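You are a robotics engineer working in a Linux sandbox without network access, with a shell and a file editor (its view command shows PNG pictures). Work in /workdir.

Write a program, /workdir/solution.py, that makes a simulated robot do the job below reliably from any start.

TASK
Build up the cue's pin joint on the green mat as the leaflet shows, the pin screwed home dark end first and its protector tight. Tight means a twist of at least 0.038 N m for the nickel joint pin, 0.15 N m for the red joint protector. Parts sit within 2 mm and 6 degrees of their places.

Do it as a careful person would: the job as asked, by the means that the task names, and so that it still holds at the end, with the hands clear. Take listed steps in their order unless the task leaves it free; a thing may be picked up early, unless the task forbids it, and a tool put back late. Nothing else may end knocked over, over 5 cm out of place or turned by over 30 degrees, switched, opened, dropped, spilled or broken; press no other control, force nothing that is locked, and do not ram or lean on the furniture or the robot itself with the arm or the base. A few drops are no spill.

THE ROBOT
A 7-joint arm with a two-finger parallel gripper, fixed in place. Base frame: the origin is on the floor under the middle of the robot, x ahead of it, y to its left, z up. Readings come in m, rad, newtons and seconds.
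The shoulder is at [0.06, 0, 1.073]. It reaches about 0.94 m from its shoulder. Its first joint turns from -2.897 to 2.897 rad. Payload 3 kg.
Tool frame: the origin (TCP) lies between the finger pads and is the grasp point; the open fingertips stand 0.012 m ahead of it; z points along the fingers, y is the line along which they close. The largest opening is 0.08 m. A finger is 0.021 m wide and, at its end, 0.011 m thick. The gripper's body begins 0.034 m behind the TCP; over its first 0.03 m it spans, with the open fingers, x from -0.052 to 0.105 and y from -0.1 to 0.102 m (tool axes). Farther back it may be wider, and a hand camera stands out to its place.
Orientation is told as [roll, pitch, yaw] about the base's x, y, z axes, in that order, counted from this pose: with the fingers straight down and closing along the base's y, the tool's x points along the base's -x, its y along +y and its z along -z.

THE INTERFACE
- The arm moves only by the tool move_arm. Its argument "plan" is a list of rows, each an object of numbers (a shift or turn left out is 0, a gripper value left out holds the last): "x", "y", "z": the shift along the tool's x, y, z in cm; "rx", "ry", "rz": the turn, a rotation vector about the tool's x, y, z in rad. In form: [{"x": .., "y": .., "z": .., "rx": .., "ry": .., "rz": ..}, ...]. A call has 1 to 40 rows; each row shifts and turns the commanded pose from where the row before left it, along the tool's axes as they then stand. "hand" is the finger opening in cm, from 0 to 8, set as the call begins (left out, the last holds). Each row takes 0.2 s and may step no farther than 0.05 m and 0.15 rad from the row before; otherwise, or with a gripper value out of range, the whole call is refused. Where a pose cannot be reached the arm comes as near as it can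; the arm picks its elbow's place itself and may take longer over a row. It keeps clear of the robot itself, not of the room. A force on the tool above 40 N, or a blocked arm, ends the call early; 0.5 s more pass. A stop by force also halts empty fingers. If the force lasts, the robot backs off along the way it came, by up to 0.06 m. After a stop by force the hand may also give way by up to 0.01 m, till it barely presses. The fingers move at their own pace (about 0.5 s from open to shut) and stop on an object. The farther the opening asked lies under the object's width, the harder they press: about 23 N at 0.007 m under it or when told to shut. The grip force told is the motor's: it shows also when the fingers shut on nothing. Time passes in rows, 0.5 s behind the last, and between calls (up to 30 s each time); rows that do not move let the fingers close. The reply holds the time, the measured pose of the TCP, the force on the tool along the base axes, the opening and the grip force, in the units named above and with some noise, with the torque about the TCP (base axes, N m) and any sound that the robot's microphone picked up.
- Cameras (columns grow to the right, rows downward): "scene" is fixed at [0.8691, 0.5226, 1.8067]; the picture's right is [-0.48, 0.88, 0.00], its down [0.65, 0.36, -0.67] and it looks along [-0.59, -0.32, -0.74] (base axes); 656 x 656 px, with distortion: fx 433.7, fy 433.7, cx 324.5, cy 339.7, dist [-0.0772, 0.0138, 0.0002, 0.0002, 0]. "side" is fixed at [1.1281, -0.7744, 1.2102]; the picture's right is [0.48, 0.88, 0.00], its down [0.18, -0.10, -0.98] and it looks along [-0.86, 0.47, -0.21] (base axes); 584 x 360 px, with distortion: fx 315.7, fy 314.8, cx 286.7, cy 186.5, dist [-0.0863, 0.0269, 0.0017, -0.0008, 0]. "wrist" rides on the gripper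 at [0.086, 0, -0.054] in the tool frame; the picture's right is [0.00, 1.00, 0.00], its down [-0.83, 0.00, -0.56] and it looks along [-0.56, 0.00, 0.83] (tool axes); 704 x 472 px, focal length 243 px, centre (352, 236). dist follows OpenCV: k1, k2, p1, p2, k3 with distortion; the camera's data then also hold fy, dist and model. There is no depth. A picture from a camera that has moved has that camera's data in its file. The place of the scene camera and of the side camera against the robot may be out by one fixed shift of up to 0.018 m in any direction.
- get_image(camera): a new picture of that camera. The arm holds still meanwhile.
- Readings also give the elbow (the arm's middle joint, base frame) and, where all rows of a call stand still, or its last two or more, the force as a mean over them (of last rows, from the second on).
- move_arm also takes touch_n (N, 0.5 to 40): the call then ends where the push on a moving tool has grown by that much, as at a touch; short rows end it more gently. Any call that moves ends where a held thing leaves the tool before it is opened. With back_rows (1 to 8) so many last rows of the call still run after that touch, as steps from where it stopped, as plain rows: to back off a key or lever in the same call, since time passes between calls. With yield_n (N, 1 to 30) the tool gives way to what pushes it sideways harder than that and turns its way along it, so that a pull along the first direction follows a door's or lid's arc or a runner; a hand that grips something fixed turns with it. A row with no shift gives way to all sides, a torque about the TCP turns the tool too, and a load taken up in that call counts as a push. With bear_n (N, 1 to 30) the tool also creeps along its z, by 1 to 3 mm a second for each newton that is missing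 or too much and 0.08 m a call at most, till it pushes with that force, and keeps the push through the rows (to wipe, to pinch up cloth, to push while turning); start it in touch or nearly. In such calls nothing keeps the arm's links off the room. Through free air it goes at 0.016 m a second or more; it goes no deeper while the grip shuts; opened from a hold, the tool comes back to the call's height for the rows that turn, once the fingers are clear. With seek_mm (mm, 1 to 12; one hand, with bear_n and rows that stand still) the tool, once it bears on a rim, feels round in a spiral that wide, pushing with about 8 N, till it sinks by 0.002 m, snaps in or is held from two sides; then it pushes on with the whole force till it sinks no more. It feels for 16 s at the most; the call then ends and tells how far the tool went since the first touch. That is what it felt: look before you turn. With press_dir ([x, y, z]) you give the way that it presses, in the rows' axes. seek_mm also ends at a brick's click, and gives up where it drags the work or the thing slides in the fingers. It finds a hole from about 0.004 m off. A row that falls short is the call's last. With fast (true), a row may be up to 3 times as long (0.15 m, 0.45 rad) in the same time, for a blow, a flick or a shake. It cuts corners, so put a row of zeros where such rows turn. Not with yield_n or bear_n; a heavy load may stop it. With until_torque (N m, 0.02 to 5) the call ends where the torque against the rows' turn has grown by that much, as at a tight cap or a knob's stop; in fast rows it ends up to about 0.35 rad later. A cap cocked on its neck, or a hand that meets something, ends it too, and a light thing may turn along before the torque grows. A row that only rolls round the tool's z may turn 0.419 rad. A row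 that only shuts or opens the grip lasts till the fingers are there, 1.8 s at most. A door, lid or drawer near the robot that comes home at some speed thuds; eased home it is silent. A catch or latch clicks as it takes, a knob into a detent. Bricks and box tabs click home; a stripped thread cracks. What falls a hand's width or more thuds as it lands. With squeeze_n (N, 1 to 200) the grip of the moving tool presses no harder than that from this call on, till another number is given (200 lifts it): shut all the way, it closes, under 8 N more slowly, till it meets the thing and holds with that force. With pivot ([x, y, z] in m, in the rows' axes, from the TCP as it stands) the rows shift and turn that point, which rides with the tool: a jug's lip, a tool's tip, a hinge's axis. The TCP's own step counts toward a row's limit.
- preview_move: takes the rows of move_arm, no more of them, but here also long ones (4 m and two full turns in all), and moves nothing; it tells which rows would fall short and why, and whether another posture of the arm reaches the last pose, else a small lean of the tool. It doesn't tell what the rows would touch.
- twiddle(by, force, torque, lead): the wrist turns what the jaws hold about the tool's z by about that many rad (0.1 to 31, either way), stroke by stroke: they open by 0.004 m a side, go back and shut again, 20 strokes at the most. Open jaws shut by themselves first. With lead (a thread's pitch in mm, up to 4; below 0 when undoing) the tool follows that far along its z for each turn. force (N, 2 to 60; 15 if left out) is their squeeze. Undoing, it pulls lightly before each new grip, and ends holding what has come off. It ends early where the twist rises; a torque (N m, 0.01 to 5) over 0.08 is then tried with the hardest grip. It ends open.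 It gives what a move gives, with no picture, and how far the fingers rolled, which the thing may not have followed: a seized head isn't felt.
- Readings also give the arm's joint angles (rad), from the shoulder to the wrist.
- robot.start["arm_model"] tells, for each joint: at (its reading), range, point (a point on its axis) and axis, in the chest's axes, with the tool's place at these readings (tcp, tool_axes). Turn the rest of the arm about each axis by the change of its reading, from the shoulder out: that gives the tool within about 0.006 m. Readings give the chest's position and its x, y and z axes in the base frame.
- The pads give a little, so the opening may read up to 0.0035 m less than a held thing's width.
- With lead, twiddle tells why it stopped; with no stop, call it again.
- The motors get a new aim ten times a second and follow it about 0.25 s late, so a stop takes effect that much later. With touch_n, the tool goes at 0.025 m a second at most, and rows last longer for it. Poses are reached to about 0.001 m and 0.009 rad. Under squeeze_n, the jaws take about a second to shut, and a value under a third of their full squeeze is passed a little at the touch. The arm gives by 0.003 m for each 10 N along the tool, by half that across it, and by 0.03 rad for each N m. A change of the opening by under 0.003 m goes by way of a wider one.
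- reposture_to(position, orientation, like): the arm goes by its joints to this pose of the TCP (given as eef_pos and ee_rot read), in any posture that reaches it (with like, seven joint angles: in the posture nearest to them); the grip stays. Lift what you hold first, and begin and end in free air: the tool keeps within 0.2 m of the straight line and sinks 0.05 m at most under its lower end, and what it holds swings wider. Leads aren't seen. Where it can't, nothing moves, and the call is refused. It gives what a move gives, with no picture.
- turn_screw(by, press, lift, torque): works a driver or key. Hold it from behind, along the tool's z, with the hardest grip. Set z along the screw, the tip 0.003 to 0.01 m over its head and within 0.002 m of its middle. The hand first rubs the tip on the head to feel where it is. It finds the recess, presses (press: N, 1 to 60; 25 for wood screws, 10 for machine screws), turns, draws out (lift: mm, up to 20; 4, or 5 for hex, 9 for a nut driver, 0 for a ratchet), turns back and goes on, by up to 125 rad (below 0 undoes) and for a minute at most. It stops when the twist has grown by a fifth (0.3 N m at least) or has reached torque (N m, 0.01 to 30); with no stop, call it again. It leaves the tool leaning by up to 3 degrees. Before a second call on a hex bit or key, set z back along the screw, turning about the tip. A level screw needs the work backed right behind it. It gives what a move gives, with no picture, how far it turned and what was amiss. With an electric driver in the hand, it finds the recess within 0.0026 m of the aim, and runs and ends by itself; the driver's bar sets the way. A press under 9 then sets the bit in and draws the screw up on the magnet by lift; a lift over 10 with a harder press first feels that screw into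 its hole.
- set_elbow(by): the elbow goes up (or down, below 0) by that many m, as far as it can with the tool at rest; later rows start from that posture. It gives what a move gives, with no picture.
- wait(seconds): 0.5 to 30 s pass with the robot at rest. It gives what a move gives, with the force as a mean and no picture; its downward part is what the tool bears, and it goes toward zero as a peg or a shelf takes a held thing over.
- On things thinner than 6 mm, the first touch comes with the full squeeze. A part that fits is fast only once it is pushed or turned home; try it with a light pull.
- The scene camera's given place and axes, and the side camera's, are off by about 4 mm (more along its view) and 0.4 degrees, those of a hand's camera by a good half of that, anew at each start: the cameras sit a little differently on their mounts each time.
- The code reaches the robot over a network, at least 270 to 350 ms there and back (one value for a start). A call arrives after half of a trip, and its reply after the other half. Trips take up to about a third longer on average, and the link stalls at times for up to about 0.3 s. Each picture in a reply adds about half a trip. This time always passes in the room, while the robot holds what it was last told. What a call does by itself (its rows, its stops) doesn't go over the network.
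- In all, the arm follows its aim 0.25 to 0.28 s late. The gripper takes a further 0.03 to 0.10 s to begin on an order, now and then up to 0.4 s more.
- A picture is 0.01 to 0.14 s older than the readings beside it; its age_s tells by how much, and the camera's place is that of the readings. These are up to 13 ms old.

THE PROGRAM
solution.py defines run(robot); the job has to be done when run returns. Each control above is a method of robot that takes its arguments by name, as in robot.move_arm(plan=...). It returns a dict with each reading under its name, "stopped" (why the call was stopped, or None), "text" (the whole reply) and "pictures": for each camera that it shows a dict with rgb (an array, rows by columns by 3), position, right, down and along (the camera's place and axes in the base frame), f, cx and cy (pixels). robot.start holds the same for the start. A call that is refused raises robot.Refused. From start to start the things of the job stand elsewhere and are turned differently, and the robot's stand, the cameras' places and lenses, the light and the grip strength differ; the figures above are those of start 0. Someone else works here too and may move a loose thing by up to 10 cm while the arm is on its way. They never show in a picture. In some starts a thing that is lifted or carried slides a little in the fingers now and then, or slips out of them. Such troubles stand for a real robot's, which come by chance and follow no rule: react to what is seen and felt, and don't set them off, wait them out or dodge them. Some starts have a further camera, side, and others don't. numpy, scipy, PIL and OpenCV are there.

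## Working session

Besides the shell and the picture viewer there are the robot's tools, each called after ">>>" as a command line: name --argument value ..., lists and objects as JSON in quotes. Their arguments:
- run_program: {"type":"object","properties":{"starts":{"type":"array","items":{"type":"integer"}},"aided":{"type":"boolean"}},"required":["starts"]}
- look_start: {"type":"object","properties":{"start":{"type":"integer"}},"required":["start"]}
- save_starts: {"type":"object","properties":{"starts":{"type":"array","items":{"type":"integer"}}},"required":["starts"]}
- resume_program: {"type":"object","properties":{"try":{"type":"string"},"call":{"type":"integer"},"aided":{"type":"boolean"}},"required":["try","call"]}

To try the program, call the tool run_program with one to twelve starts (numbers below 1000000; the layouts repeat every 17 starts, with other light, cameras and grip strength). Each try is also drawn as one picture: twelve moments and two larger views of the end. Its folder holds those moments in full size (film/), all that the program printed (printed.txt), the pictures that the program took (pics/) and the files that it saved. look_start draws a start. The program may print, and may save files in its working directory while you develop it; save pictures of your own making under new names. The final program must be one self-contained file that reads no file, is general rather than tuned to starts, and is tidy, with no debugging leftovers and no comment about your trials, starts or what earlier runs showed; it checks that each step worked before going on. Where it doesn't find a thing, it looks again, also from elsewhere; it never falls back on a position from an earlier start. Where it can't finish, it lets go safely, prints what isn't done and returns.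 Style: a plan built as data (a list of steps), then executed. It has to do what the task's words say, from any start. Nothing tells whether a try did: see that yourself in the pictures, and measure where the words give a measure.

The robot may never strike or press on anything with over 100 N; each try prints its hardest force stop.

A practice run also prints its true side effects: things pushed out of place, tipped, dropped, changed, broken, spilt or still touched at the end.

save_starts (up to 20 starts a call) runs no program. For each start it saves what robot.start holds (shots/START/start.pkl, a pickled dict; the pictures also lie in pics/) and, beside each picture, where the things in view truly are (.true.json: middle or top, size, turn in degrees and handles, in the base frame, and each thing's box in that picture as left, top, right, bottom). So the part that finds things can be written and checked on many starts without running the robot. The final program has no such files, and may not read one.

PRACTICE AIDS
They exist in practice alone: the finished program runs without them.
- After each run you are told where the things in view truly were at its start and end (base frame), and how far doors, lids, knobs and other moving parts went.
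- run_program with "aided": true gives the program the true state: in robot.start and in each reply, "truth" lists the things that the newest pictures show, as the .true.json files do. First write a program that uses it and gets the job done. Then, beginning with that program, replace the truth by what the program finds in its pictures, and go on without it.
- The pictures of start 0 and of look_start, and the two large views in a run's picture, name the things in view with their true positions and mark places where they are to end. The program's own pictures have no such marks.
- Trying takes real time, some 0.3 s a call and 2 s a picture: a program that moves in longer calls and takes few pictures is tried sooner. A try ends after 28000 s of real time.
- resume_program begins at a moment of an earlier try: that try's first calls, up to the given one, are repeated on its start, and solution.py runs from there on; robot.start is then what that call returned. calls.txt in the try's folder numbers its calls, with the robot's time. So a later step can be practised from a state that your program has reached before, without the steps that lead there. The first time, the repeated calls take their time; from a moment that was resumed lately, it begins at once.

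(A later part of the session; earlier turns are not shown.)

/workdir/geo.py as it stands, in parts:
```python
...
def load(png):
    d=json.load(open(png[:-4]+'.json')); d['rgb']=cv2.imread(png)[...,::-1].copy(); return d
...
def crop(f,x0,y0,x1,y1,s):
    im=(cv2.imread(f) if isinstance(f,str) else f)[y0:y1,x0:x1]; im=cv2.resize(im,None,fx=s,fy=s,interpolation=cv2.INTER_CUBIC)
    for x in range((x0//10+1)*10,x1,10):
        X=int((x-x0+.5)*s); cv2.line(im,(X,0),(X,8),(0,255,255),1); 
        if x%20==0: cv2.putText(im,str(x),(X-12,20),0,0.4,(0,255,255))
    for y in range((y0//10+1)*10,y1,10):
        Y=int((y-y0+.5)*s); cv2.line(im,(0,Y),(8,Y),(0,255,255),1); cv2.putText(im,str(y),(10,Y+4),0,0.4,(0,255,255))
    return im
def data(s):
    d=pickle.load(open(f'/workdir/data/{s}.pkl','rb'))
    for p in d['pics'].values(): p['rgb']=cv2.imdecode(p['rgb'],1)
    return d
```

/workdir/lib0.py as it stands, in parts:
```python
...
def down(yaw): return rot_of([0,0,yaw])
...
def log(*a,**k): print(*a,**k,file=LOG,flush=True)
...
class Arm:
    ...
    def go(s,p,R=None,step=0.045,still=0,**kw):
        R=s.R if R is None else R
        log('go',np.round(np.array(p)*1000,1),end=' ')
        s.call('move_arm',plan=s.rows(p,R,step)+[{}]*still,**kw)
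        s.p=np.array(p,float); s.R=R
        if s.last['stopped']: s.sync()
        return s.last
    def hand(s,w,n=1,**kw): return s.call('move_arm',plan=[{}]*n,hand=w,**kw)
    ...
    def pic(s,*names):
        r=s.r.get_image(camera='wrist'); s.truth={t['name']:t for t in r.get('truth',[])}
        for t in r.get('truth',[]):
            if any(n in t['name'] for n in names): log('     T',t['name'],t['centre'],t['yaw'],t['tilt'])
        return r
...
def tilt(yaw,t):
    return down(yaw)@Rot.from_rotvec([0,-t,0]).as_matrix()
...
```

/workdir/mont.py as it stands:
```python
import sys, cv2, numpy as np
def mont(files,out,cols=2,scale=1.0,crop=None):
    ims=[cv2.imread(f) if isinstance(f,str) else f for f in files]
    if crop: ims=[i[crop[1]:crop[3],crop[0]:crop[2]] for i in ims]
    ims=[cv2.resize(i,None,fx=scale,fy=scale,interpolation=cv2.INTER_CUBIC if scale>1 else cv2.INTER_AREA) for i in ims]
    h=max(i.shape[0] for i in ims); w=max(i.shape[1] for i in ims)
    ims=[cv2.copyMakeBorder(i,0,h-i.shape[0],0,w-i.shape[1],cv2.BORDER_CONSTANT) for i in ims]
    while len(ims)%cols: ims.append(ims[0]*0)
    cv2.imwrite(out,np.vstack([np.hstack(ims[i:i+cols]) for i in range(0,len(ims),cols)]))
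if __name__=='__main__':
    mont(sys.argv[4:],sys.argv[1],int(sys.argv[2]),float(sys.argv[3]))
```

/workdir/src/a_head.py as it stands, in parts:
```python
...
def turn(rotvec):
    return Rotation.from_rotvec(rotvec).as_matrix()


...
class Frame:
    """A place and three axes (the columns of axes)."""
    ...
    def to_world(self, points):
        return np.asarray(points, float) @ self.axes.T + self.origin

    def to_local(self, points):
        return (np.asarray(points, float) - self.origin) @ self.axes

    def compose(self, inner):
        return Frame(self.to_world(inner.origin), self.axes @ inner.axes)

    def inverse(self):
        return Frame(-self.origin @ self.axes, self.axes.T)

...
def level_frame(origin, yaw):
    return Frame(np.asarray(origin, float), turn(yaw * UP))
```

View /workdir/v/m.png

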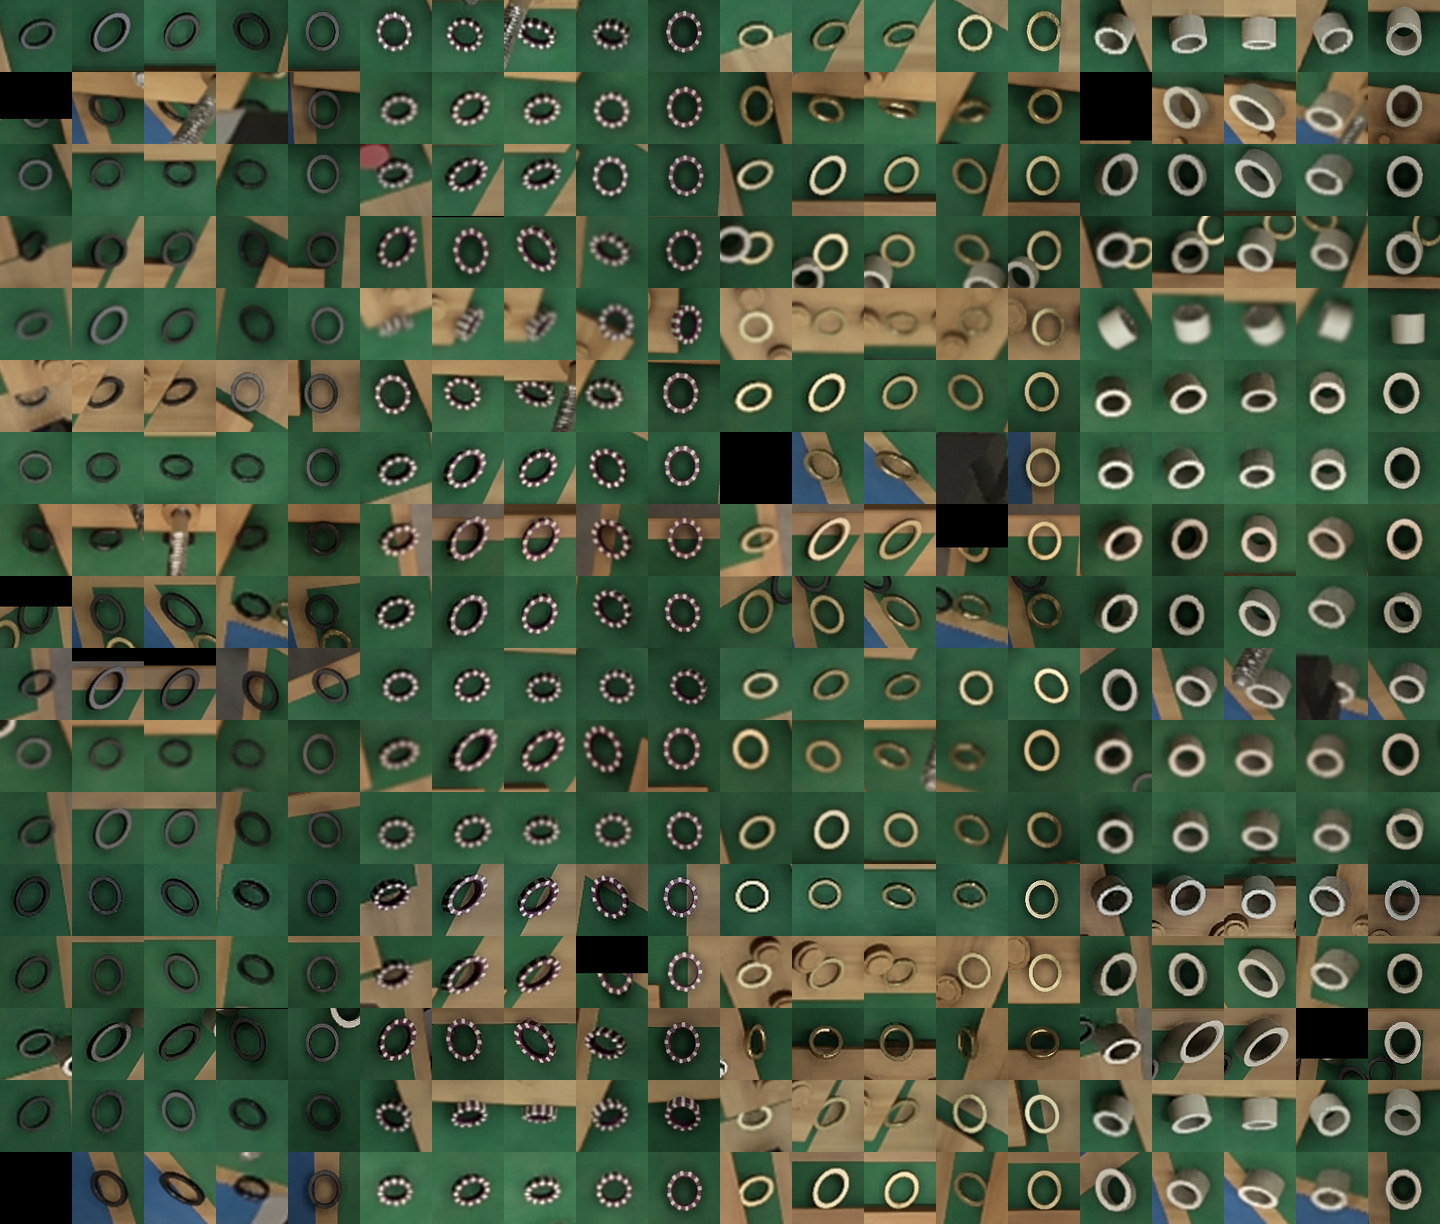

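```bash
cd /workdir && cat lib0.py > solution.py && cat >> solution.py <<'EOF'
def run(robot):
    a=Arm(robot); out=[]
    R=down(np.pi/2); P=np.array([0.29,0.55,0.95])
    a.go([a.p[0],a.p[1],1.08]); a.go(P+[0,0,0.1],R); a.go(P,R,still=2)
    for w in (8,6,4,2,0.6):
        r=a.hand(w,4); out.append(({k:v for k,v in r.items() if k!='pictures'},a.pic()['pictures']['wrist']))
    pickle.dump(out,open('out.pkl','wb'))
    a.hand(8,2)
    for p,Rr in [([0.29,0.6,0.85],R),([0.5,0.75,0.80],R),([0.29,0.6,0.85],tilt(np.pi/2,0.8)),([0.29,0.6,0.85],tilt(np.pi/2,-0.8)),([0.29,0.4,0.76],tilt(np.pi/2,-0.8)),([0.29,0.6,0.85],down(-1.4))]:
        rows=a.rows(p,Rr,step=0.1,ang=0.4)
        r=robot.preview_move(plan=rows); log(len(rows),r)
    log(robot.start['arm_model']); log(robot.start.keys())
EOF
```

```text
(no output)
```

>>> run_program --starts '[0]' --aided true

```text
start 0: the program ran to its end; ended at 22 s after 20 calls; force stops 0; side effects: none; picture: runs/020_start0/film.png
truly, at the start (base frame, m): black joint ring middle [0.177, 0.398, 0.742], turned -114.0 degrees; purple stitch ring middle [0.395, 0.512, 0.743], turned 178.0 degrees; brass joint ring middle [0.119, 0.538, 0.742], turned 170.0 degrees; cream joint collar middle [0.259, 0.496, 0.753], turned 34.0 degrees; nickel joint pin middle [0.371, 0.453, 0.788], turned 0.0 degrees; red joint protector middle [0.391, 0.389, 0.751], turned -180.0 degrees
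truly, at the end (base frame, m): black joint ring middle [0.177, 0.398, 0.742], turned -114.0 degrees; purple stitch ring middle [0.395, 0.512, 0.743], turned 178.0 degrees; brass joint ring middle [0.119, 0.538, 0.742], turned 170.0 degrees; cream joint collar middle [0.259, 0.496, 0.753], turned 34.0 degrees; nickel joint pin middle [0.371, 0.453, 0.788], turned 0.0 degrees; red joint protector middle [0.391, 0.389, 0.751], turned -180.0 degrees; joint parts board middle [0.29, 0.453, 0.755], turned 0.0 degrees; green tip tin middle [0.04, 0.573, 0.748], turned -6.0 degrees; blue chalk box middle [0.04, 0.478, 0.751], turned 8.0 degrees; pin joint leaflet middle [0.247, 0.857, 0.873], turned 7.0 degrees; screw-in bumper middle [0.61, 0.583, 0.875], turned 0.0 degrees; cream butt cap middle [0.61, 0.583, 0.872], turned 0.0 degrees; cracked sleeve middle [0.61, 0.583, 0.818], turned 0.0 degrees; white mailer right inner wall middle [-0.062, 0.5, 0.741], turned to 0.0 degrees (shut 90.0, open 0.0)
truly, parts that move: white mailer right inner wall turns from 90 (shut) to 0 (open) degrees: 0 at the start, 0 to 0 on the way, 0 at the end; white mailer right wall top turns from 90 (shut) to 0 (open) degrees: 0 at the start, 0 to 0 on the way, 0 at the end
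```

```bash
cd /workdir && R=$(ls -d runs/* | tail -1); tail -n +4 $R/log.txt | sed -e "s/'truth': \[.*\]}/TRUTH/" | cut -c1-1500
```

```text
 hand=8 -> t8 p 288.7 550.3 950.3 r -0.001 -0.003 1.569 F 0.5 -0.1 -0.1 M 0.00 -0.01 0.00 w 80.1 g 0 
 hand=6 -> t10 p 288.7 550.3 950.3 r -0.001 -0.003 1.569 F -0.1 0.2 0.0 M 0.00 0.00 -0.01 w 59.9 g 0 
 hand=4 -> t12 p 288.7 550.3 950.3 r -0.001 -0.003 1.569 F 0.0 0.1 -0.1 M 0.03 -0.01 0.01 w 40.1 g 0 
 hand=2 -> t15 p 288.7 550.3 950.3 r -0.001 -0.003 1.569 F 0.2 0.0 -0.3 M 0.01 0.03 0.01 w 20.0 g 0 
 hand=0.6 -> t17 p 288.7 550.3 950.3 r -0.001 -0.003 1.569 F -0.0 -0.0 -0.1 M -0.01 0.03 -0.02 w 6.0 g 0 
 hand=8 -> t20 p 288.7 550.3 950.3 r -0.001 -0.003 1.569 F 0.0 -0.0 -0.2 M 0.02 0.00 0.01 w 79.4 g 0 
2 {'stopped': None, 'text': 'every row is in reach', 'every row is in reach': '', TRUTH], 'pictures': {}}
4 {'stopped': None, 'text': 'would fall short: row 4 (row 4: the arm is stretched; short by 0.077 m and 0.0 rad; no clear posture reaches the last pose from here)', 'would fall short': 'row 4 (row 4: the arm is stretched; short by 0.077 m and 0.0 rad; no clear posture reaches the last pose from here)', TRUTH], 'pictures': {}}
2 {'stopped': None, 'text': 'every row is in reach', 'every row is in reach': '', TRUTH], 'pictures': {}}
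2 {'stopped': None, 'text': 'every row is in reach', 'every row is in reach': '', TRUTH], 'pictures': {}}
3 {'stopped': None, 'text': 'every row is in reach', 'every row is in reach': '', TRUTH], 'pictures': {}}
8 {'stopped': None, 'text': 'every row is in reach', 'every row is in reach': '', TRUTH], 'pictures': {}}
{'at': [0.48189, -0.45832, 0.0082, 2.46894, 0.00401, 1.13097, 0.48764], 'range': [[-2.86234, 2.86234], [-1.72788, 1.72788], [-2.86234, 2.86234], [0.10472, 3.03687], [-2.86234, 2.86234], [-0.57596, 3.12414], [-3.64774, 2.07694]], 'point': [[0.06, 0.0, 0.0], [0.06, 0.0, 0.0], [-0.0639, -0.0648, 0.2834], [0.0013, -0.0299, 0.3199], [0.3392, 0.1496, 0.2311], [0.3392, 0.1496, 0.2311], [0.417, 0.1908, 0.1241]], 'axis': [[0.0, 0.0, 1.0], [-0.4634, 0.8861, 0.0], [-0.3921, -0.2051, 0.8968], [-0.4699, 0.8827, -0.0036], [0.7994, 0.4239, -0.4257], [-0.4684, 0.8835, 0.0], [0.0001, 0.0, -1.0]], 'slides': [False, False, False, False, False, False, False], 'tcp': [0.417, 0.1908, 0.0241], 'tool_axes': [[-1.0, 0.0002, -0.0001], [0.0002, 1.0, 0.0], [0.0001, 0.0, -1.0]]}
dict_keys(['stopped', 'text', 'time_s', 'eef_pos', 'ee_rot', 'ft_force', 'torque', 'grip_width', 'grasp_force', 'joint angles', 'elbow', 'chest position', 'chest axes', 'truth', 'pictures', 'arm_model'])
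```

```bash
cd /workdir && cat > src/b_view.py <<'EOF'
# --------------------------------------------------------------------------
# Pictures
# --------------------------------------------------------------------------

def sample(image, pixels, method=cv2.INTER_LINEAR):
    """Values of an image at an array of (column, row) positions."""
    flat = np.asarray(pixels, np.float32).reshape(-1, 2)
    count = len(flat)
    flat = np.pad(flat, ((0, 512 - count % 512), (0, 0))).reshape(-1, 512, 2)
    values = cv2.remap(image, flat, None, method, borderMode=cv2.BORDER_REPLICATE)
    values = values.reshape(-1, *image.shape[2:])[:count]
    return values.reshape(np.shape(pixels)[:-1] + image.shape[2:])


def tones(rgb):
    """Logarithmic brightness and two colour differences, which shade leaves alone."""
    r, g, b = np.moveaxis(np.log(rgb + 14.0), -1, 0)
    return np.stack([(r + g + b) / 3, r - g, g - b], -1).astype(np.float32)


class View:
    """A picture together with its camera."""

    def __init__(self, picture):
        self.rgb = cv2.GaussianBlur(np.asarray(picture["rgb"], np.float32)[..., :3], (0, 0), 0.55)
        self.tone = tones(self.rgb)
        axes = np.column_stack([picture["right"], picture["down"], picture["along"]])
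        self.camera = Frame(np.array(picture["position"], float), Rotation.from_matrix(axes).as_matrix())
        self.focal = np.array([picture["f"], picture.get("fy") or picture["f"]])
        self.centre = np.array([picture["cx"], picture["cy"]]) - 0.5
        self.distortion = picture.get("dist")
        self.clear = np.zeros(self.rgb.shape[:2], np.uint8)
        self.clear[3:-3, 3:-3] = 1

    def pixels(self, local):
        """Picture positions of points given in the camera's axes."""
        flat = local[..., :2] / np.maximum(local[..., 2:], 1e-3)
        if self.distortion is not None:
            k1, k2, _, _, k3 = self.distortion
            r2 = np.minimum(np.sum(flat * flat, -1, keepdims=True), 2.0)
            flat = flat * (1 + r2 * (k1 + r2 * (k2 + r2 * k3)))
        return np.clip(flat * self.focal + self.centre, -9999, 9999)

    def project(self, points):
        return self.pixels(self.camera.to_local(points))

    def hide(self, corners):
        """Mark what lies behind a convex body as not seen."""
        hull = cv2.convexHull(np.round(self.project(corners)).astype(np.int32))
        cv2.fillConvexPoly(self.clear, hull, 0)
        cv2.polylines(self.clear, [hull], True, 0, 3)

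    def sees(self, pixels):
        return sample(self.clear, pixels, cv2.INTER_NEAREST) > 0

    def read(self, image, points):
        """Values of an image of this view at points in space, and which of them are seen."""
        pixels = self.project(points)
        return sample(image, pixels), self.sees(pixels)

    def edge_support(self, edges, reach):
        """How much of the edges shows as a change of tone, and their length, in pixels."""
        points, steps = edges
        pixels = self.project(points)
        along = self.project(points + 0.1 * steps) - pixels
        length = np.sqrt(np.sum(along * along, -1)) + 1e-9
        offset = along[..., ::-1] * [reach, -reach] / length[..., None]
        jump = (sample(self.tone, pixels + offset, cv2.INTER_CUBIC)
                - sample(self.tone, pixels - offset, cv2.INTER_CUBIC))
        jump = np.sqrt(np.sum(jump * jump, -1))
        length = 10 * length * self.sees(pixels)
        return np.sum(length * jump / (jump + 0.35), -1), np.sum(length, -1)


def edge_score(views, edges_for, reach):
    """Share, 0 to 1, of a shape's edges that the views bear out."""
    shown, length = np.sum([view.edge_support(edges_for(view), reach) for view in views], 0)
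    return shown / (length + 5.0)


def search(score, start, spread, rounds=8, count=120):
    """Climb a score by drawing guesses ever closer about the best ones."""
    random = np.random.default_rng(0)
    spread = np.asarray(spread, float)
    mean, shape = np.zeros(len(spread)), np.eye(len(spread))
    for _ in range(rounds):
        draws = mean + random.standard_normal((count, len(spread))) @ np.linalg.cholesky(shape).T
        draws[0] = mean
        best = draws[np.argsort(-score(start + draws * spread))[:count // 8]]
        shape = 0.8 * (best - mean).T @ (best - mean) / len(best) + 0.1 * shape
        mean = best.mean(0)
    found = start + mean * spread
    return found, float(score(found[None])[0])


def fit_edges(views, edges_at, start, spread):
    """Parameters at which edges_at(parameters, view) best meets the views, and the score."""
    found, spread = np.asarray(start, float), np.asarray(spread, float)
    for reach, share in ((2.0, 1.0), (0.8, 0.3)):
        found, score = search(lambda guesses: edge_score(views, lambda view: edges_at(guesses, view), reach),
                              found, spread * share)
    return found, score


def straight_edges(segments, spacing):
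    """Points along line segments, each with the step that it stands for."""
    points, steps = [], []
    for start, end in np.asarray(segments, float):
        count = max(2, int(np.linalg.norm(end - start) / spacing))
        points.append(start + np.outer((np.arange(count) + 0.5) / count, end - start))
        steps.append(np.tile((end - start) / count, (count, 1)))
    return np.concatenate(points), np.concatenate(steps)


def placed(edges, poses):
    """Edges of a level thing at each of several poses (x, y, z, yaw)."""
    axes = turn(poses[:, 3:4] * UP).transpose(0, 2, 1)
    return edges[0] @ axes + poses[:, None, :3], edges[1] @ axes


EOF
cat > dev.py <<'EOF'
import sys,glob,pickle,time; sys.path.insert(0,'/workdir')
for _f in sorted(glob.glob('/workdir/src/*.py')): exec(compile(open(_f).read(),_f,'exec'))
np.set_printoptions(precision=2,suppress=True,linewidth=200)
from geo import data
from mont import mont
NAMES={'black':'black joint ring','purple':'purple stitch ring','brass':'brass joint ring','cream':'cream joint collar','red':'red joint protector','nickel':'nickel joint pin'}
def rot_of(rpy): return Rotation.from_euler('xyz',rpy).as_matrix()@FINGERS_DOWN
def draw(view,pts,centre=None,half=40,scale=5,colour=(0,0,255),gamma=0.8):
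    px=view.project(pts); c=np.round(px.mean(0) if centre is None else view.project(centre)).astype(int)
    im=cv2.getRectSubPix((255*(np.clip(view.rgb,0,255)/255)**gamma).astype(np.uint8)[...,::-1].copy(),(2*half+1,2*half+1),(float(c[0]),float(c[1])))
    im=cv2.resize(im,None,fx=scale,fy=scale,interpolation=cv2.INTER_CUBIC)
    for p,ok in zip((px-c+half+0.5)*scale-0.5,view.sees(px)): cv2.circle(im,tuple(np.round(p*8).astype(int).tolist()),8,colour if ok else (255,0,255),-1,cv2.LINE_AA,3)
    return im
EOF
cat > /tmp/f.py <<'EOF'
exec(open('/workdir/dev.py').read())
out=pickle.load(open('runs/020_start0/out.pkl','rb'))
V=[];M=[]
for r,p in out:
    v=View(p); v.w=r['grip_width']; M.append(Frame(np.array(r['eef_pos']),rot_of(r['ee_rot'])).inverse().compose(v.camera)); V.append(v)
m=M[0]; print(m.origin*1000,m.axes)
for v in V: v.camera=m
def edges_at(g,v):
    P=[];S=[]
    for x in g:
        w=v.w/2; y3,y4,x2,z2,x3=x[4:9]
        seg=[]
        for s in (-1,1):
            seg+=[[(.0105,s*(w+.002),.012),(.0105,s*(w+.010),.012)],[(x2,s*(w+.001),z2),(x2,s*(w+.007),z2)],
                  [(.0105,s*(w+y3),-.007),(.0105,s*(w+y3),.011)],[(.0105,s*(w+y4),-.005),(.0105,s*(w+y4),.010)],
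                  [(.009,s*(w+x3),z2),(-.009,s*(w+x3),z2)]]
        seg=np.array(seg); t=(np.arange(6)+.5)/6
        p=(seg[:,:1]+t[None,:,None]*(seg[:,1:]-seg[:,:1])).reshape(-1,3); st=np.repeat((seg[:,1]-seg[:,0])/6,6,0)
        R=turn(m.axes[:,2]*x[3]); P.append((p-m.origin-x[:3])@R+m.origin); S.append(st@R)
    return np.array(P),np.array(S)
x=np.array([0,0,0,0,.008,.012,-.0105,-.008,.0075])
for k in range(3):
    x,sc=fit_edges(V[:4],edges_at,x,np.array([2,2,2,4,.7,.7,.01,.5,.5])*MM/(1+k)); print(x*1000,sc)
ims=[]
for v in (V[0],V[2]):
    P=edges_at(x[None],v)[0][0]; ims+=[draw(v,P[:30],half=50,scale=6,gamma=.6),draw(v,P[30:],half=50,scale=6,gamma=.6)]
mont(ims,'v/m.png',2)
EOF
python /tmp/f.py
```

```text
[ 85.23  -1.41 -54.65] [[ 0.   -0.83 -0.56]
 [ 1.    0.    0.  ]
 [-0.   -0.56  0.83]]
[ -1.19   0.93  -0.6   -1.71   8.69  13.45 -10.5   -7.78   8.93] 0.45893450298919164
[ -0.72   1.08  -0.95   0.43   8.92  13.7  -10.5   -7.9    8.99] 0.46082668736123905
[ -0.43   1.04  -1.12  -0.51   9.08  13.89 -10.5   -7.87   9.14] 0.45733571187184685
```

View /workdir/v/m.png

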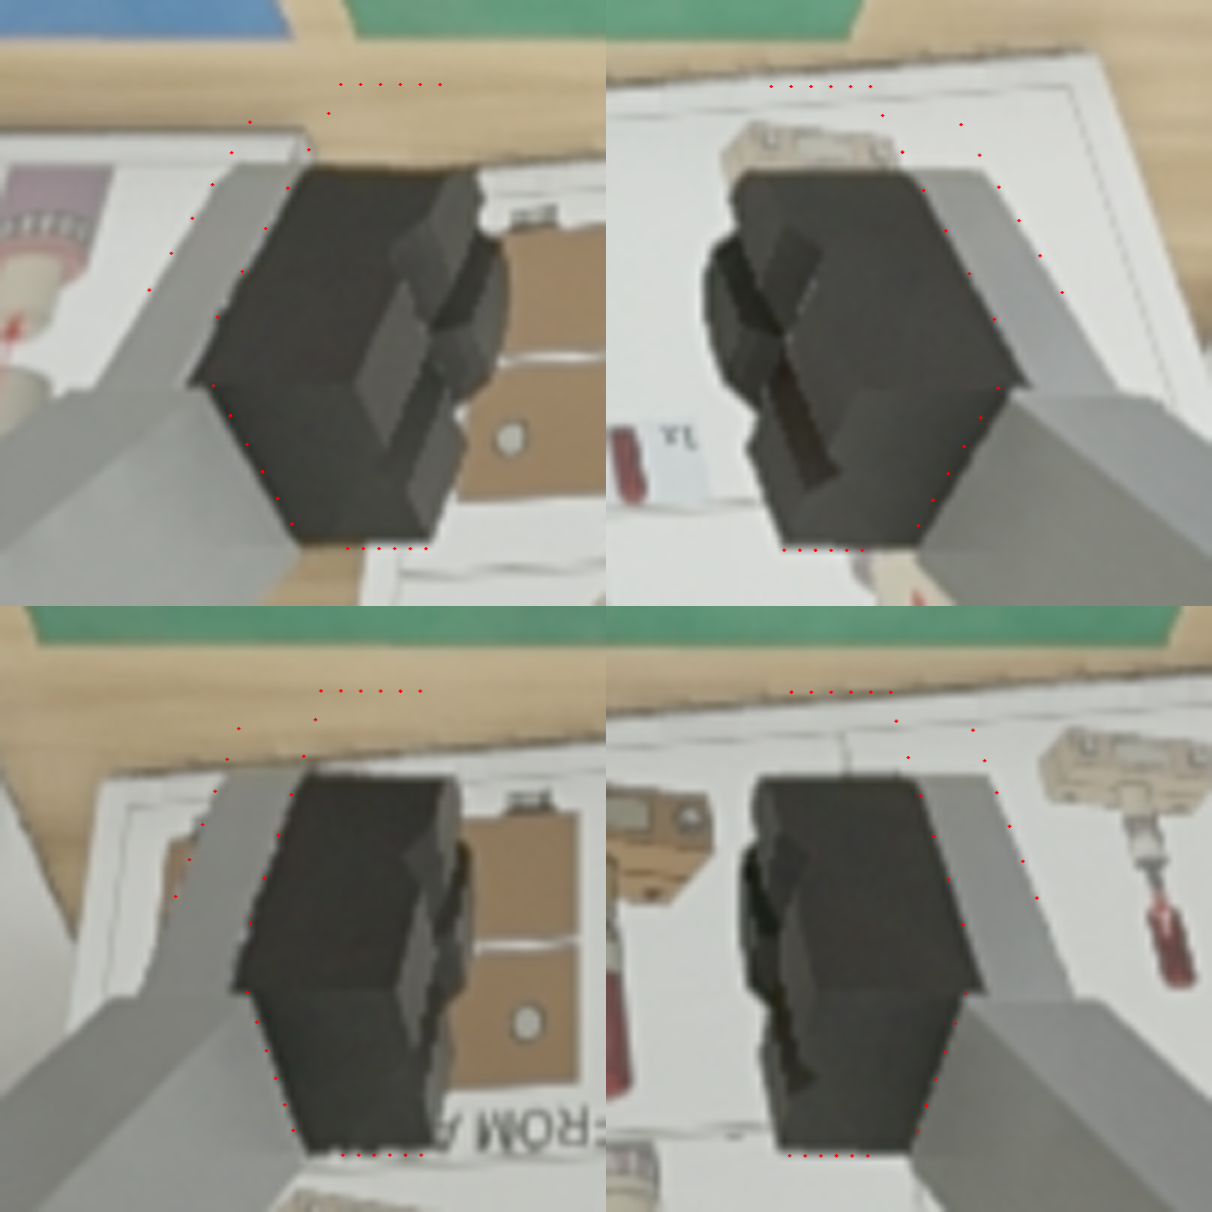

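```bash
cd /workdir && ls runs/019_start0/pics | grep png | tr '\n' ' ' | cut -c1-300; python - <<'EOF'
from geo import *; from mont import mont
import glob
f=sorted(glob.glob('runs/019_start0/pics/*wrist.png')); g=sorted(glob.glob('runs/012_start10/pics/*wrist.png'))
ims=[crop((255*(cv2.imread(x)/255.)**0.7).astype(np.uint8),292,235,412,375,4) for x in [f[3],f[7],f[8],g[9],g[10],g[30]]]
mont(ims,'v/m.png',3)
EOF
```

```text
000_scene.png 000_side.png 000_wrist.png 003_wrist.png 015_wrist.png 017_wrist.png 019_wrist.png 022_wrist.png 025_wrist.png 028_wrist.png 033_wrist.png 036_wrist.png 040_wrist.png 043_wrist.png 047_wrist.png 050_wrist.png 055_wrist.png 058_wrist.png 062_wrist.png 065_wrist.png 070_wrist.png 073_wri
```

View /workdir/v/m.png

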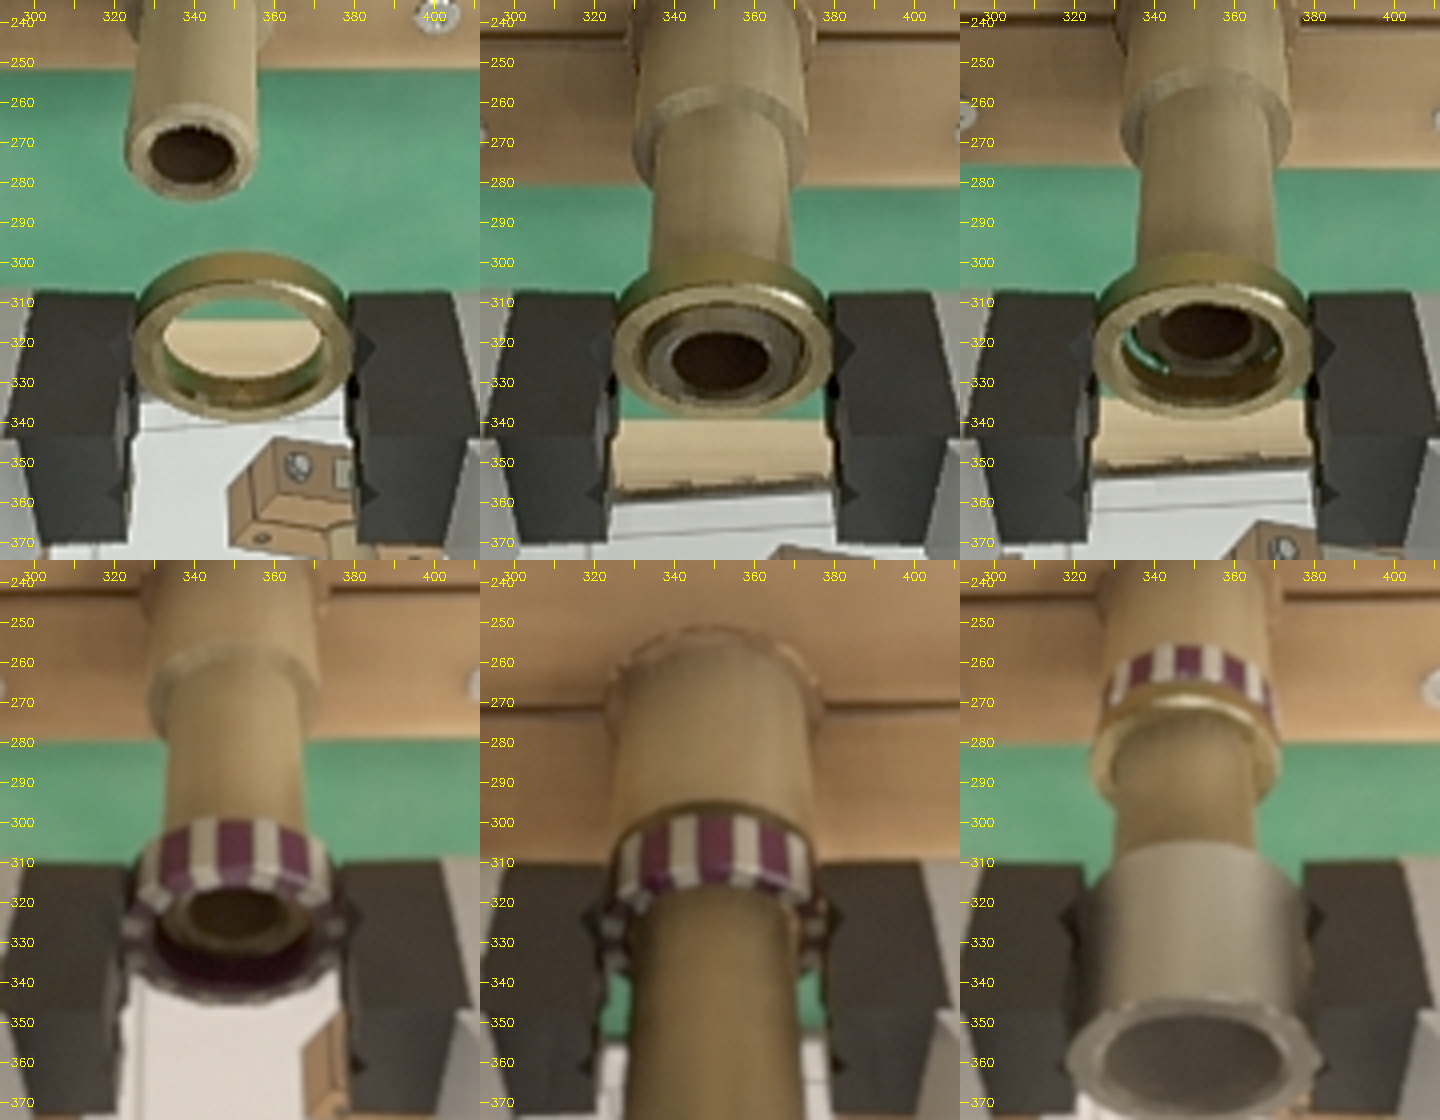

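```bash
cd /workdir && cat > /tmp/f.py <<'EOF'
exec(open('/workdir/dev.py').read())
out=pickle.load(open('runs/020_start0/out.pkl','rb'))
V=[];M=[]
for r,p in out:
    v=View(p); v.w=r['grip_width']; M.append(Frame(np.array(r['eef_pos']),rot_of(r['ee_rot'])).inverse().compose(v.camera)); V.append(v)
m=M[0]
for v in V: v.camera=m
def edges_at(g,v):
    P=[];S=[]
    for x in g:
        w=v.w/2; y3,y4,z1,z2,x3=x[4:9]; x1=.0087
        seg=[]
        for s in (-1,1):
            seg+=[[(x1,s*(w+.002),z1),(x1,s*(w+.011),z1)],[(-x1,s*(w+.002),z2),(-x1,s*(w+.008),z2)],
                  [(x1,s*(w+y3),-.006),(x1,s*(w+y3),.0075)],[(x1,s*(w+y4),-.005),(x1,s*(w+y4),.007)],
                  [(.008,s*(w+x3),z2),(-.008,s*(w+x3),z2)]]
        seg=np.array(seg); t=(np.arange(6)+.5)/6
        p=(seg[:,:1]+t[None,:,None]*(seg[:,1:]-seg[:,:1])).reshape(-1,3); st=np.repeat((seg[:,1]-seg[:,0])/6,6,0)
        R=turn(m.axes[:,2]*x[3]); P.append((p-m.origin-x[:3])@R+m.origin); S.append(st@R)
    return np.array(P),np.array(S)
x=np.array([0,.001,0,0,.009,.0137,.0084,-.0069,.009])
from scipy.optimize import minimize
for k in range(2):
    x,sc=fit_edges(V[:4],edges_at,x,np.array([1,1,1,4,.4,.4,.4,.4,.4])*MM/(1+k)); print(x*1000,sc)
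for zc in (-1.5,0,1.5):
    f=lambda q:-edge_score(V[:4],lambda v:edges_at(np.r_[q[:2],zc,q[2:]][None]*MM,v),0.8)[0]
    q=np.delete(x*1000,2); q[5:7]+=zc-x[2]*1000
    r=minimize(f,q,method='Powell'); print(zc,r.x,r.fun)
ims=[]
for v in (V[0],V[2]):
    P=edges_at(x[None],v)[0][0]; ims+=[draw(v,P[:30],half=40,scale=6,gamma=.6),draw(v,P[30:],half=40,scale=6,gamma=.6)]
mont(ims,'v/m.png',2)
EOF
python /tmp/f.py
```

```text
[-1.79  0.91  0.64 -2.17  9.22 14.11  7.21 -7.53  8.24] 0.6740784076450959
[-1.67  0.89  0.45 -2.56  9.27 14.15  7.08 -7.68  8.32] 0.6719496835700789
-1.5 [-1.72  0.91 -2.12  9.25 14.13  5.13 -9.6   8.3 ] -0.6408748668385248
0 [-1.67  0.89 -2.14  9.28 14.1   6.67 -8.1   8.29] -0.6677344085313505
1.5 [-1.74  0.91 -2.54  9.27 14.14  8.13 -6.62  8.28] -0.6726014120903399
```

View /workdir/v/m.png

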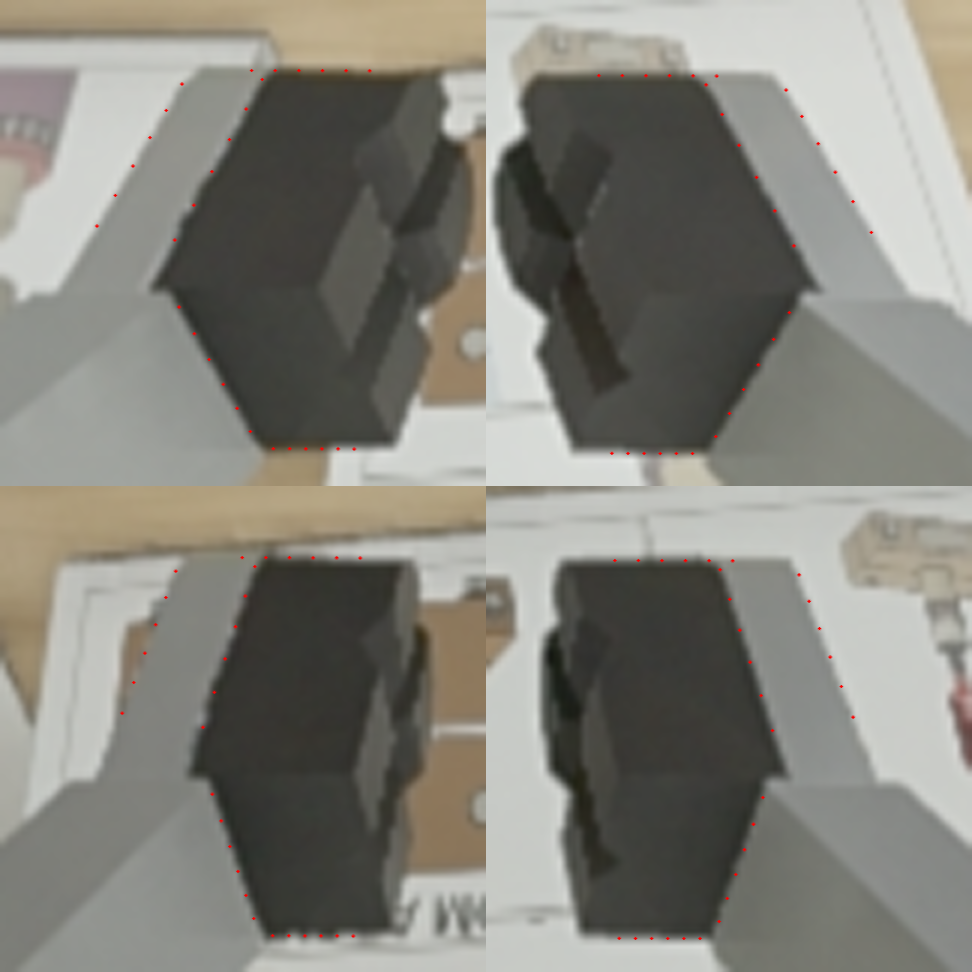

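```bash
cd /workdir && python - <<'EOF'
import pickle,glob,re,numpy as np
for s in range(17):
    R=[r for r in glob.glob(f'runs/009_start{s}')+glob.glob(f'runs/010_start{s}')][0]
    L=[l for l in open(R+'/log.txt') if l.startswith('go')][1:]
    d=pickle.load(open(f'data/{s}.pkl','rb')); assert len(L)==len(d['pics'])
    for l,p in zip(L,d['pics'].values()):
        m=re.search(r' p (\S+) (\S+) (\S+) r (\S+) (\S+) (\S+) F',l); x=np.array(m.groups(),float)
        p['eef_pos']=x[:3]/1000; p['ee_rot']=x[3:]
    pickle.dump(d,open(f'data/{s}.pkl','wb'))
EOF
cat > /tmp/g.py <<'EOF'
exec(open('/workdir/dev.py').read())
def pad_edges(w):
    w=w/2/MM; x1=8.7; z1=8.1; z2=-6.65
    seg=[]
    for s in (-1,1):
        seg+=[[(x1,s*(w+2),z1),(x1,s*(w+11),z1)],[(-x1,s*(w+2),z2),(-x1,s*(w+8),z2)],
              [(x1,s*(w+9.27),-6),(x1,s*(w+9.27),7.5)],[(x1,s*(w+14.14),-5),(x1,s*(w+14.14),7)],
              [(8,s*(w+8.28),z2),(-8,s*(w+8.28),z2)]]
    return straight_edges(np.array(seg)*MM,1.5*MM)
res=[];out={}
for s in range(17):
    d=data(s); V={k:View(p) for k,p in d['pics'].items()}
    M=[Frame(p['eef_pos'],rot_of(p['ee_rot'])).inverse().compose(V[k].camera) for k,p in d['pics'].items()]
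    m=Frame(np.mean([f.origin for f in M],0),Rotation.from_matrix([f.axes for f in M]).mean().as_matrix())
    sd=np.std([f.origin for f in M],0)*1000
    given={k:v.camera for k,v in V.items()}
    for v in V.values(): v.camera=m
    P,S=pad_edges(0.08)
    def at(g,v):
        R=turn(g[:,3:4]*m.axes[:,2]); return (P-m.origin-g[:,None,:3])@R+m.origin,S@R
    xs=[]
    for ks in (['over0','over1','s0','s4'],['s1','s2','s3','stub1']):
        x,sc=fit_edges([V[k] for k in ks],at,np.zeros(4),np.array([2.5,2.5,2.5,4])*MM); xs.append(x*1000)
    res.append(np.mean(xs,0))
    print(s,'given',m.origin*1000,sd,'fit',xs[0],xs[1],'%.2f'%sc,'true',m.origin*1000+res[-1][:3])
    out[s]=(m,res[-1])
print(np.mean(res,0),np.std(res,0)); pickle.dump({s:(m.origin,m.axes,r) for s,(m,r) in out.items()},open('/tmp/mount.pkl','wb'))
EOF
python /tmp/g.py
```

```text
0 given [ 85.55  -1.09 -53.87] [0.73 1.03 0.57] fit [-1.92  0.67  0.98 -4.05] [-1.96  0.66  1.   -3.81] 0.65 true [ 83.61  -0.42 -52.89]
1 given [ 86.01  -1.13 -54.14] [0.73 0.69 0.67] fit [-0.59 -0.93  0.43  3.64] [-0.62 -0.95  0.46  3.29] 0.60 true [ 85.4   -2.07 -53.69]
2 given [ 86.71   0.25 -54.24] [0.76 0.68 1.02] fit [-2.03 -0.39 -3.46  0.35] [-2.09 -0.41 -3.45  0.02] 0.63 true [ 84.65  -0.15 -57.7 ]
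3 given [ 84.78  -0.57 -54.04] [0.8  0.83 0.88] fit [-0.33 -0.74 -1.8  -1.6 ] [-0.33 -0.74 -1.8  -1.83] 0.58 true [ 84.44  -1.32 -55.84]
4 given [ 84.89   0.26 -54.04] [0.98 0.83 0.82] fit [ 2.53 -2.9  -4.26  1.75] [ 2.51 -2.9  -4.26  1.54] 0.55 true [ 87.41  -2.64 -58.3 ]
5 given [ 86.28   1.03 -54.11] [0.82 0.71 0.65] fit [-1.33  1.24 -0.57  0.6 ] [-1.34  1.24 -0.56  0.5 ] 0.63 true [ 84.94   2.27 -54.68]
6 given [ 86.04  -0.88 -54.39] [0.9  0.93 0.82] fit [ 0.12  1.46 -0.71 -4.25] [ 0.08  1.41 -0.72 -5.29] 0.62 true [ 86.14   0.55 -55.1 ]
7 given [ 86.36   0.43 -54.16] [0.93 1.03 0.72] fit [ 0.09 -1.05 -2.54  2.38] [ 0.08 -1.06 -2.52  2.15] 0.60 true [ 86.44  -0.63 -56.69]
8 given [ 84.81   0.67 -54.52] [1.01 0.83 0.73] fit [ 0.67  0.41 -1.65 -5.51] [ 0.63  0.42 -1.66 -4.7 ] 0.63 true [ 85.45   1.08 -56.18]
9 given [ 86.6    0.27 -54.2 ] [1.01 0.81 0.84] fit [ 1.98 -2.94 -4.69  0.87] [ 1.99 -2.94 -4.7   0.77] 0.64 true [ 88.59  -2.67 -58.9 ]
10 given [ 85.25  -0.55 -54.4 ] [0.83 0.77 0.66] fit [-1.77  1.32  2.63  3.34] [-1.77  1.31  2.63  3.07] 0.58 true [ 83.48   0.77 -51.77]
11 given [ 84.77   0.82 -54.17] [0.83 0.81 0.87] fit [ 1.1  -1.59  0.24 -1.07] [ 1.09 -1.57  0.24 -0.72] 0.60 true [ 85.86  -0.76 -53.93]
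12 given [ 84.62  -0.83 -54.31] [0.8  0.83 1.02] fit [ 0.25  1.64 -4.16 -0.62] [ 0.25  1.63 -4.16 -0.92] 0.68 true [ 84.87   0.8  -58.48]
13 given [ 85.04   0.35 -54.11] [0.96 1.09 0.73] fit [ 0.73 -0.59 -2.76 -0.33] [ 0.75 -0.64 -2.76 -1.4 ] 0.63 true [ 85.77  -0.26 -56.87]
14 given [ 85.28  -0.53 -54.53] [0.95 0.71 0.9 ] fit [-1.19  0.59  1.58  1.09] [-1.21  0.6   1.6   1.38] 0.66 true [ 84.08   0.07 -52.94]
15 given [ 84.77  -0.29 -53.99] [0.69 0.98 0.69] fit [-1.22  0.17 -0.49  1.06] [-1.23  0.18 -0.5   1.5 ] 0.62 true [ 83.54  -0.12 -54.48]
16 given [ 85.21   0.65 -54.51] [0.85 0.83 0.6 ] fit [ 1.72 -1.02 -0.16 -2.64] [ 1.7  -1.02 -0.13 -2.79] 0.62 true [ 86.92  -0.37 -54.65]
[-0.08 -0.28 -1.26 -0.36] [1.37 1.36 2.09 2.53]
```

```bash
cd /workdir && cat >> dev.py <<'EOF'
def views_of(s,dz=0.0,dx=0.0):
    d=data(s); o,ax,r=pickle.load(open('/workdir/mount.pkl','rb'))[s]; m=Frame(o,ax)
    true=Frame(o+r[:3]*MM+[dx*MM,0,dz*MM],turn(r[3]*MM*ax[:,2])@ax); V={}
    for k,p in d['pics'].items():
        v=View(p); a=v.camera.compose(m.inverse()); b=Frame(p['eef_pos'],rot_of(p['ee_rot']))
        t=Frame((a.origin+b.origin)/2,a.axes); v.camera=t.compose(true); v.tool=t; v.clear[296:,:300]=0; v.clear[296:,400:]=0; v.clear[440:]=0; V[k]=v
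    Y=d['Y']-np.pi/2; c=np.array(d['truth']['blue chalk box']['centre']); c[2]=0.74
    d['stub']=level_frame(c+turn(Y*UP)@[0.25,0.125,0],Y)
    return d,V
EOF
cp /tmp/mount.pkl . ; cat > /tmp/h.py <<'EOF'
exec(open('/workdir/dev.py').read())
def rect(hx,hy,z=0): 
    c=[(-hx,-hy,z),(hx,-hy,z),(hx,hy,z),(-hx,hy,z)]; return [(c[i],c[(i+1)%4]) for i in range(4)]
U=straight_edges(rect(1,1),0.08)
R=[]
for s in range(17):
    d,V=views_of(s,dz=1.0); S=d['stub']; Y=d['Y']-np.pi/2
    def at(g,v):
        sc=np.c_[g[:,4:6],np.ones(len(g))][:,None]; ax=turn(g[:,3:4]*UP).transpose(0,2,1)
        return (U[0]*sc)@ax+g[:,None,:3],(U[1]*sc)@ax
    row=[]
    for c,h in (((0,-.053,0),(.1825,.19)),((0,0,.026),(.052,.029))):
        x0=np.r_[S.to_world(c),Y,h]; vs=[V[k] for k in ['over0','s0','s1','s2','s3','s4','stub0','stub1']]
        x,sc=fit_edges(vs,at,x0,np.array([2,2,2,5,2,2])*MM); x,sc=fit_edges(vs,at,x,np.array([2,2,2,5,2,2])*MM/2)
        row+=list(np.r_[S.to_local(x[:3]),x[3]-Y,x[4:6]]*1000)+[sc]
    print(s,np.array(row)); R.append(row)
print(np.median(R,0),np.std(R,0))
EOF
time python /tmp/h.py
```

```text
0 [ -0.23 -52.47  -0.76   0.69 182.25 190.11   0.59   0.21   0.22  27.59   2.4   52.17  30.14   0.59]
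1 [ -0.25 -59.67   0.46  -0.77 180.83 182.29   0.47  -0.27   1.35  27.01  -2.2   52.3   30.31   0.56]
2 [  0.39 -53.43  -0.02  -0.83 181.81 189.88   0.45   0.4   -0.07  27.09  -0.71  52.39  30.11   0.55]
3 [  1.3  -53.59  -0.48  -1.1  182.39 189.9    0.46   0.29   0.78  27.07   1.93  53.62  30.1    0.51]
4 [  0.75 -59.71   0.27  -0.06 181.43 182.86   0.43   0.33   0.12  27.38   0.36  52.7   30.67   0.52]
5 [  0.43 -53.44   0.01  -1.45 181.65 189.38   0.54   0.26  -0.56  27.5   -0.22  52.24  30.37   0.58]
6 [ -0.16 -53.87   0.55   1.83 181.21 188.62   0.53  -1.56  -0.91  28.54   0.38  52.72  30.01   0.56]
7 [ -0.03 -53.45   0.42  -1.83 181.29 189.17   0.53  -0.04  -0.11  27.77   0.23  52.15  30.19   0.57]
8 [ -0.02 -52.68  -0.59   1.71 181.82 189.58   0.56   0.25   0.66  26.76   2.43  52.23  30.25   0.58]
9 [ -0.67 -53.37   1.13   3.2  180.36 188.04   0.43  -0.74   0.03  29.59   2.65  51.76  30.03   0.57]
10 [  0.15 -50.08  -0.77   2.52 182.06 192.83   0.46   0.23   0.07  26.65   3.85  52.57  30.36   0.53]
11 [ -0.19 -53.37  -0.25   1.84 181.4  188.58   0.48  -0.72   0.03  28.21   2.05  52.69  30.17   0.54]
12 [ -0.27 -53.73  -0.93  -0.04 182.43 189.86   0.52   0.23  -0.19  26.02  -0.33  52.45  30.24   0.61]
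13 [ -0.37 -51.37   0.12   0.87 181.37 190.05   0.55  -0.74   0.61  28.51  -0.51  51.83  30.69   0.58]
14 [  0.39 -52.57  -0.27  -2.01 181.73 189.71   0.58  -0.07   0.13  27.51   0.31  51.88  29.92   0.62]
15 [  0.31 -53.47  -0.04  -1.09 181.73 189.82   0.58   0.23   0.23  27.24   1.33  52.36  30.28   0.58]
16 [ -0.01 -53.63  -0.42   1.49 181.53 188.84   0.43   0.96   1.31  26.75   3.47  52.59  30.3    0.56]
[ -0.02 -53.44  -0.04  -0.04 181.65 189.58   0.52   0.23   0.12  27.38   0.38  52.36  30.24   0.57] [0.46 2.36 0.53 1.56 0.52 2.48 0.05 0.58 0.57 0.83 1.6  0.42 0.2  0.03]
real	0m38.661s
user	0m36.611s
sys	0m2.211s
```

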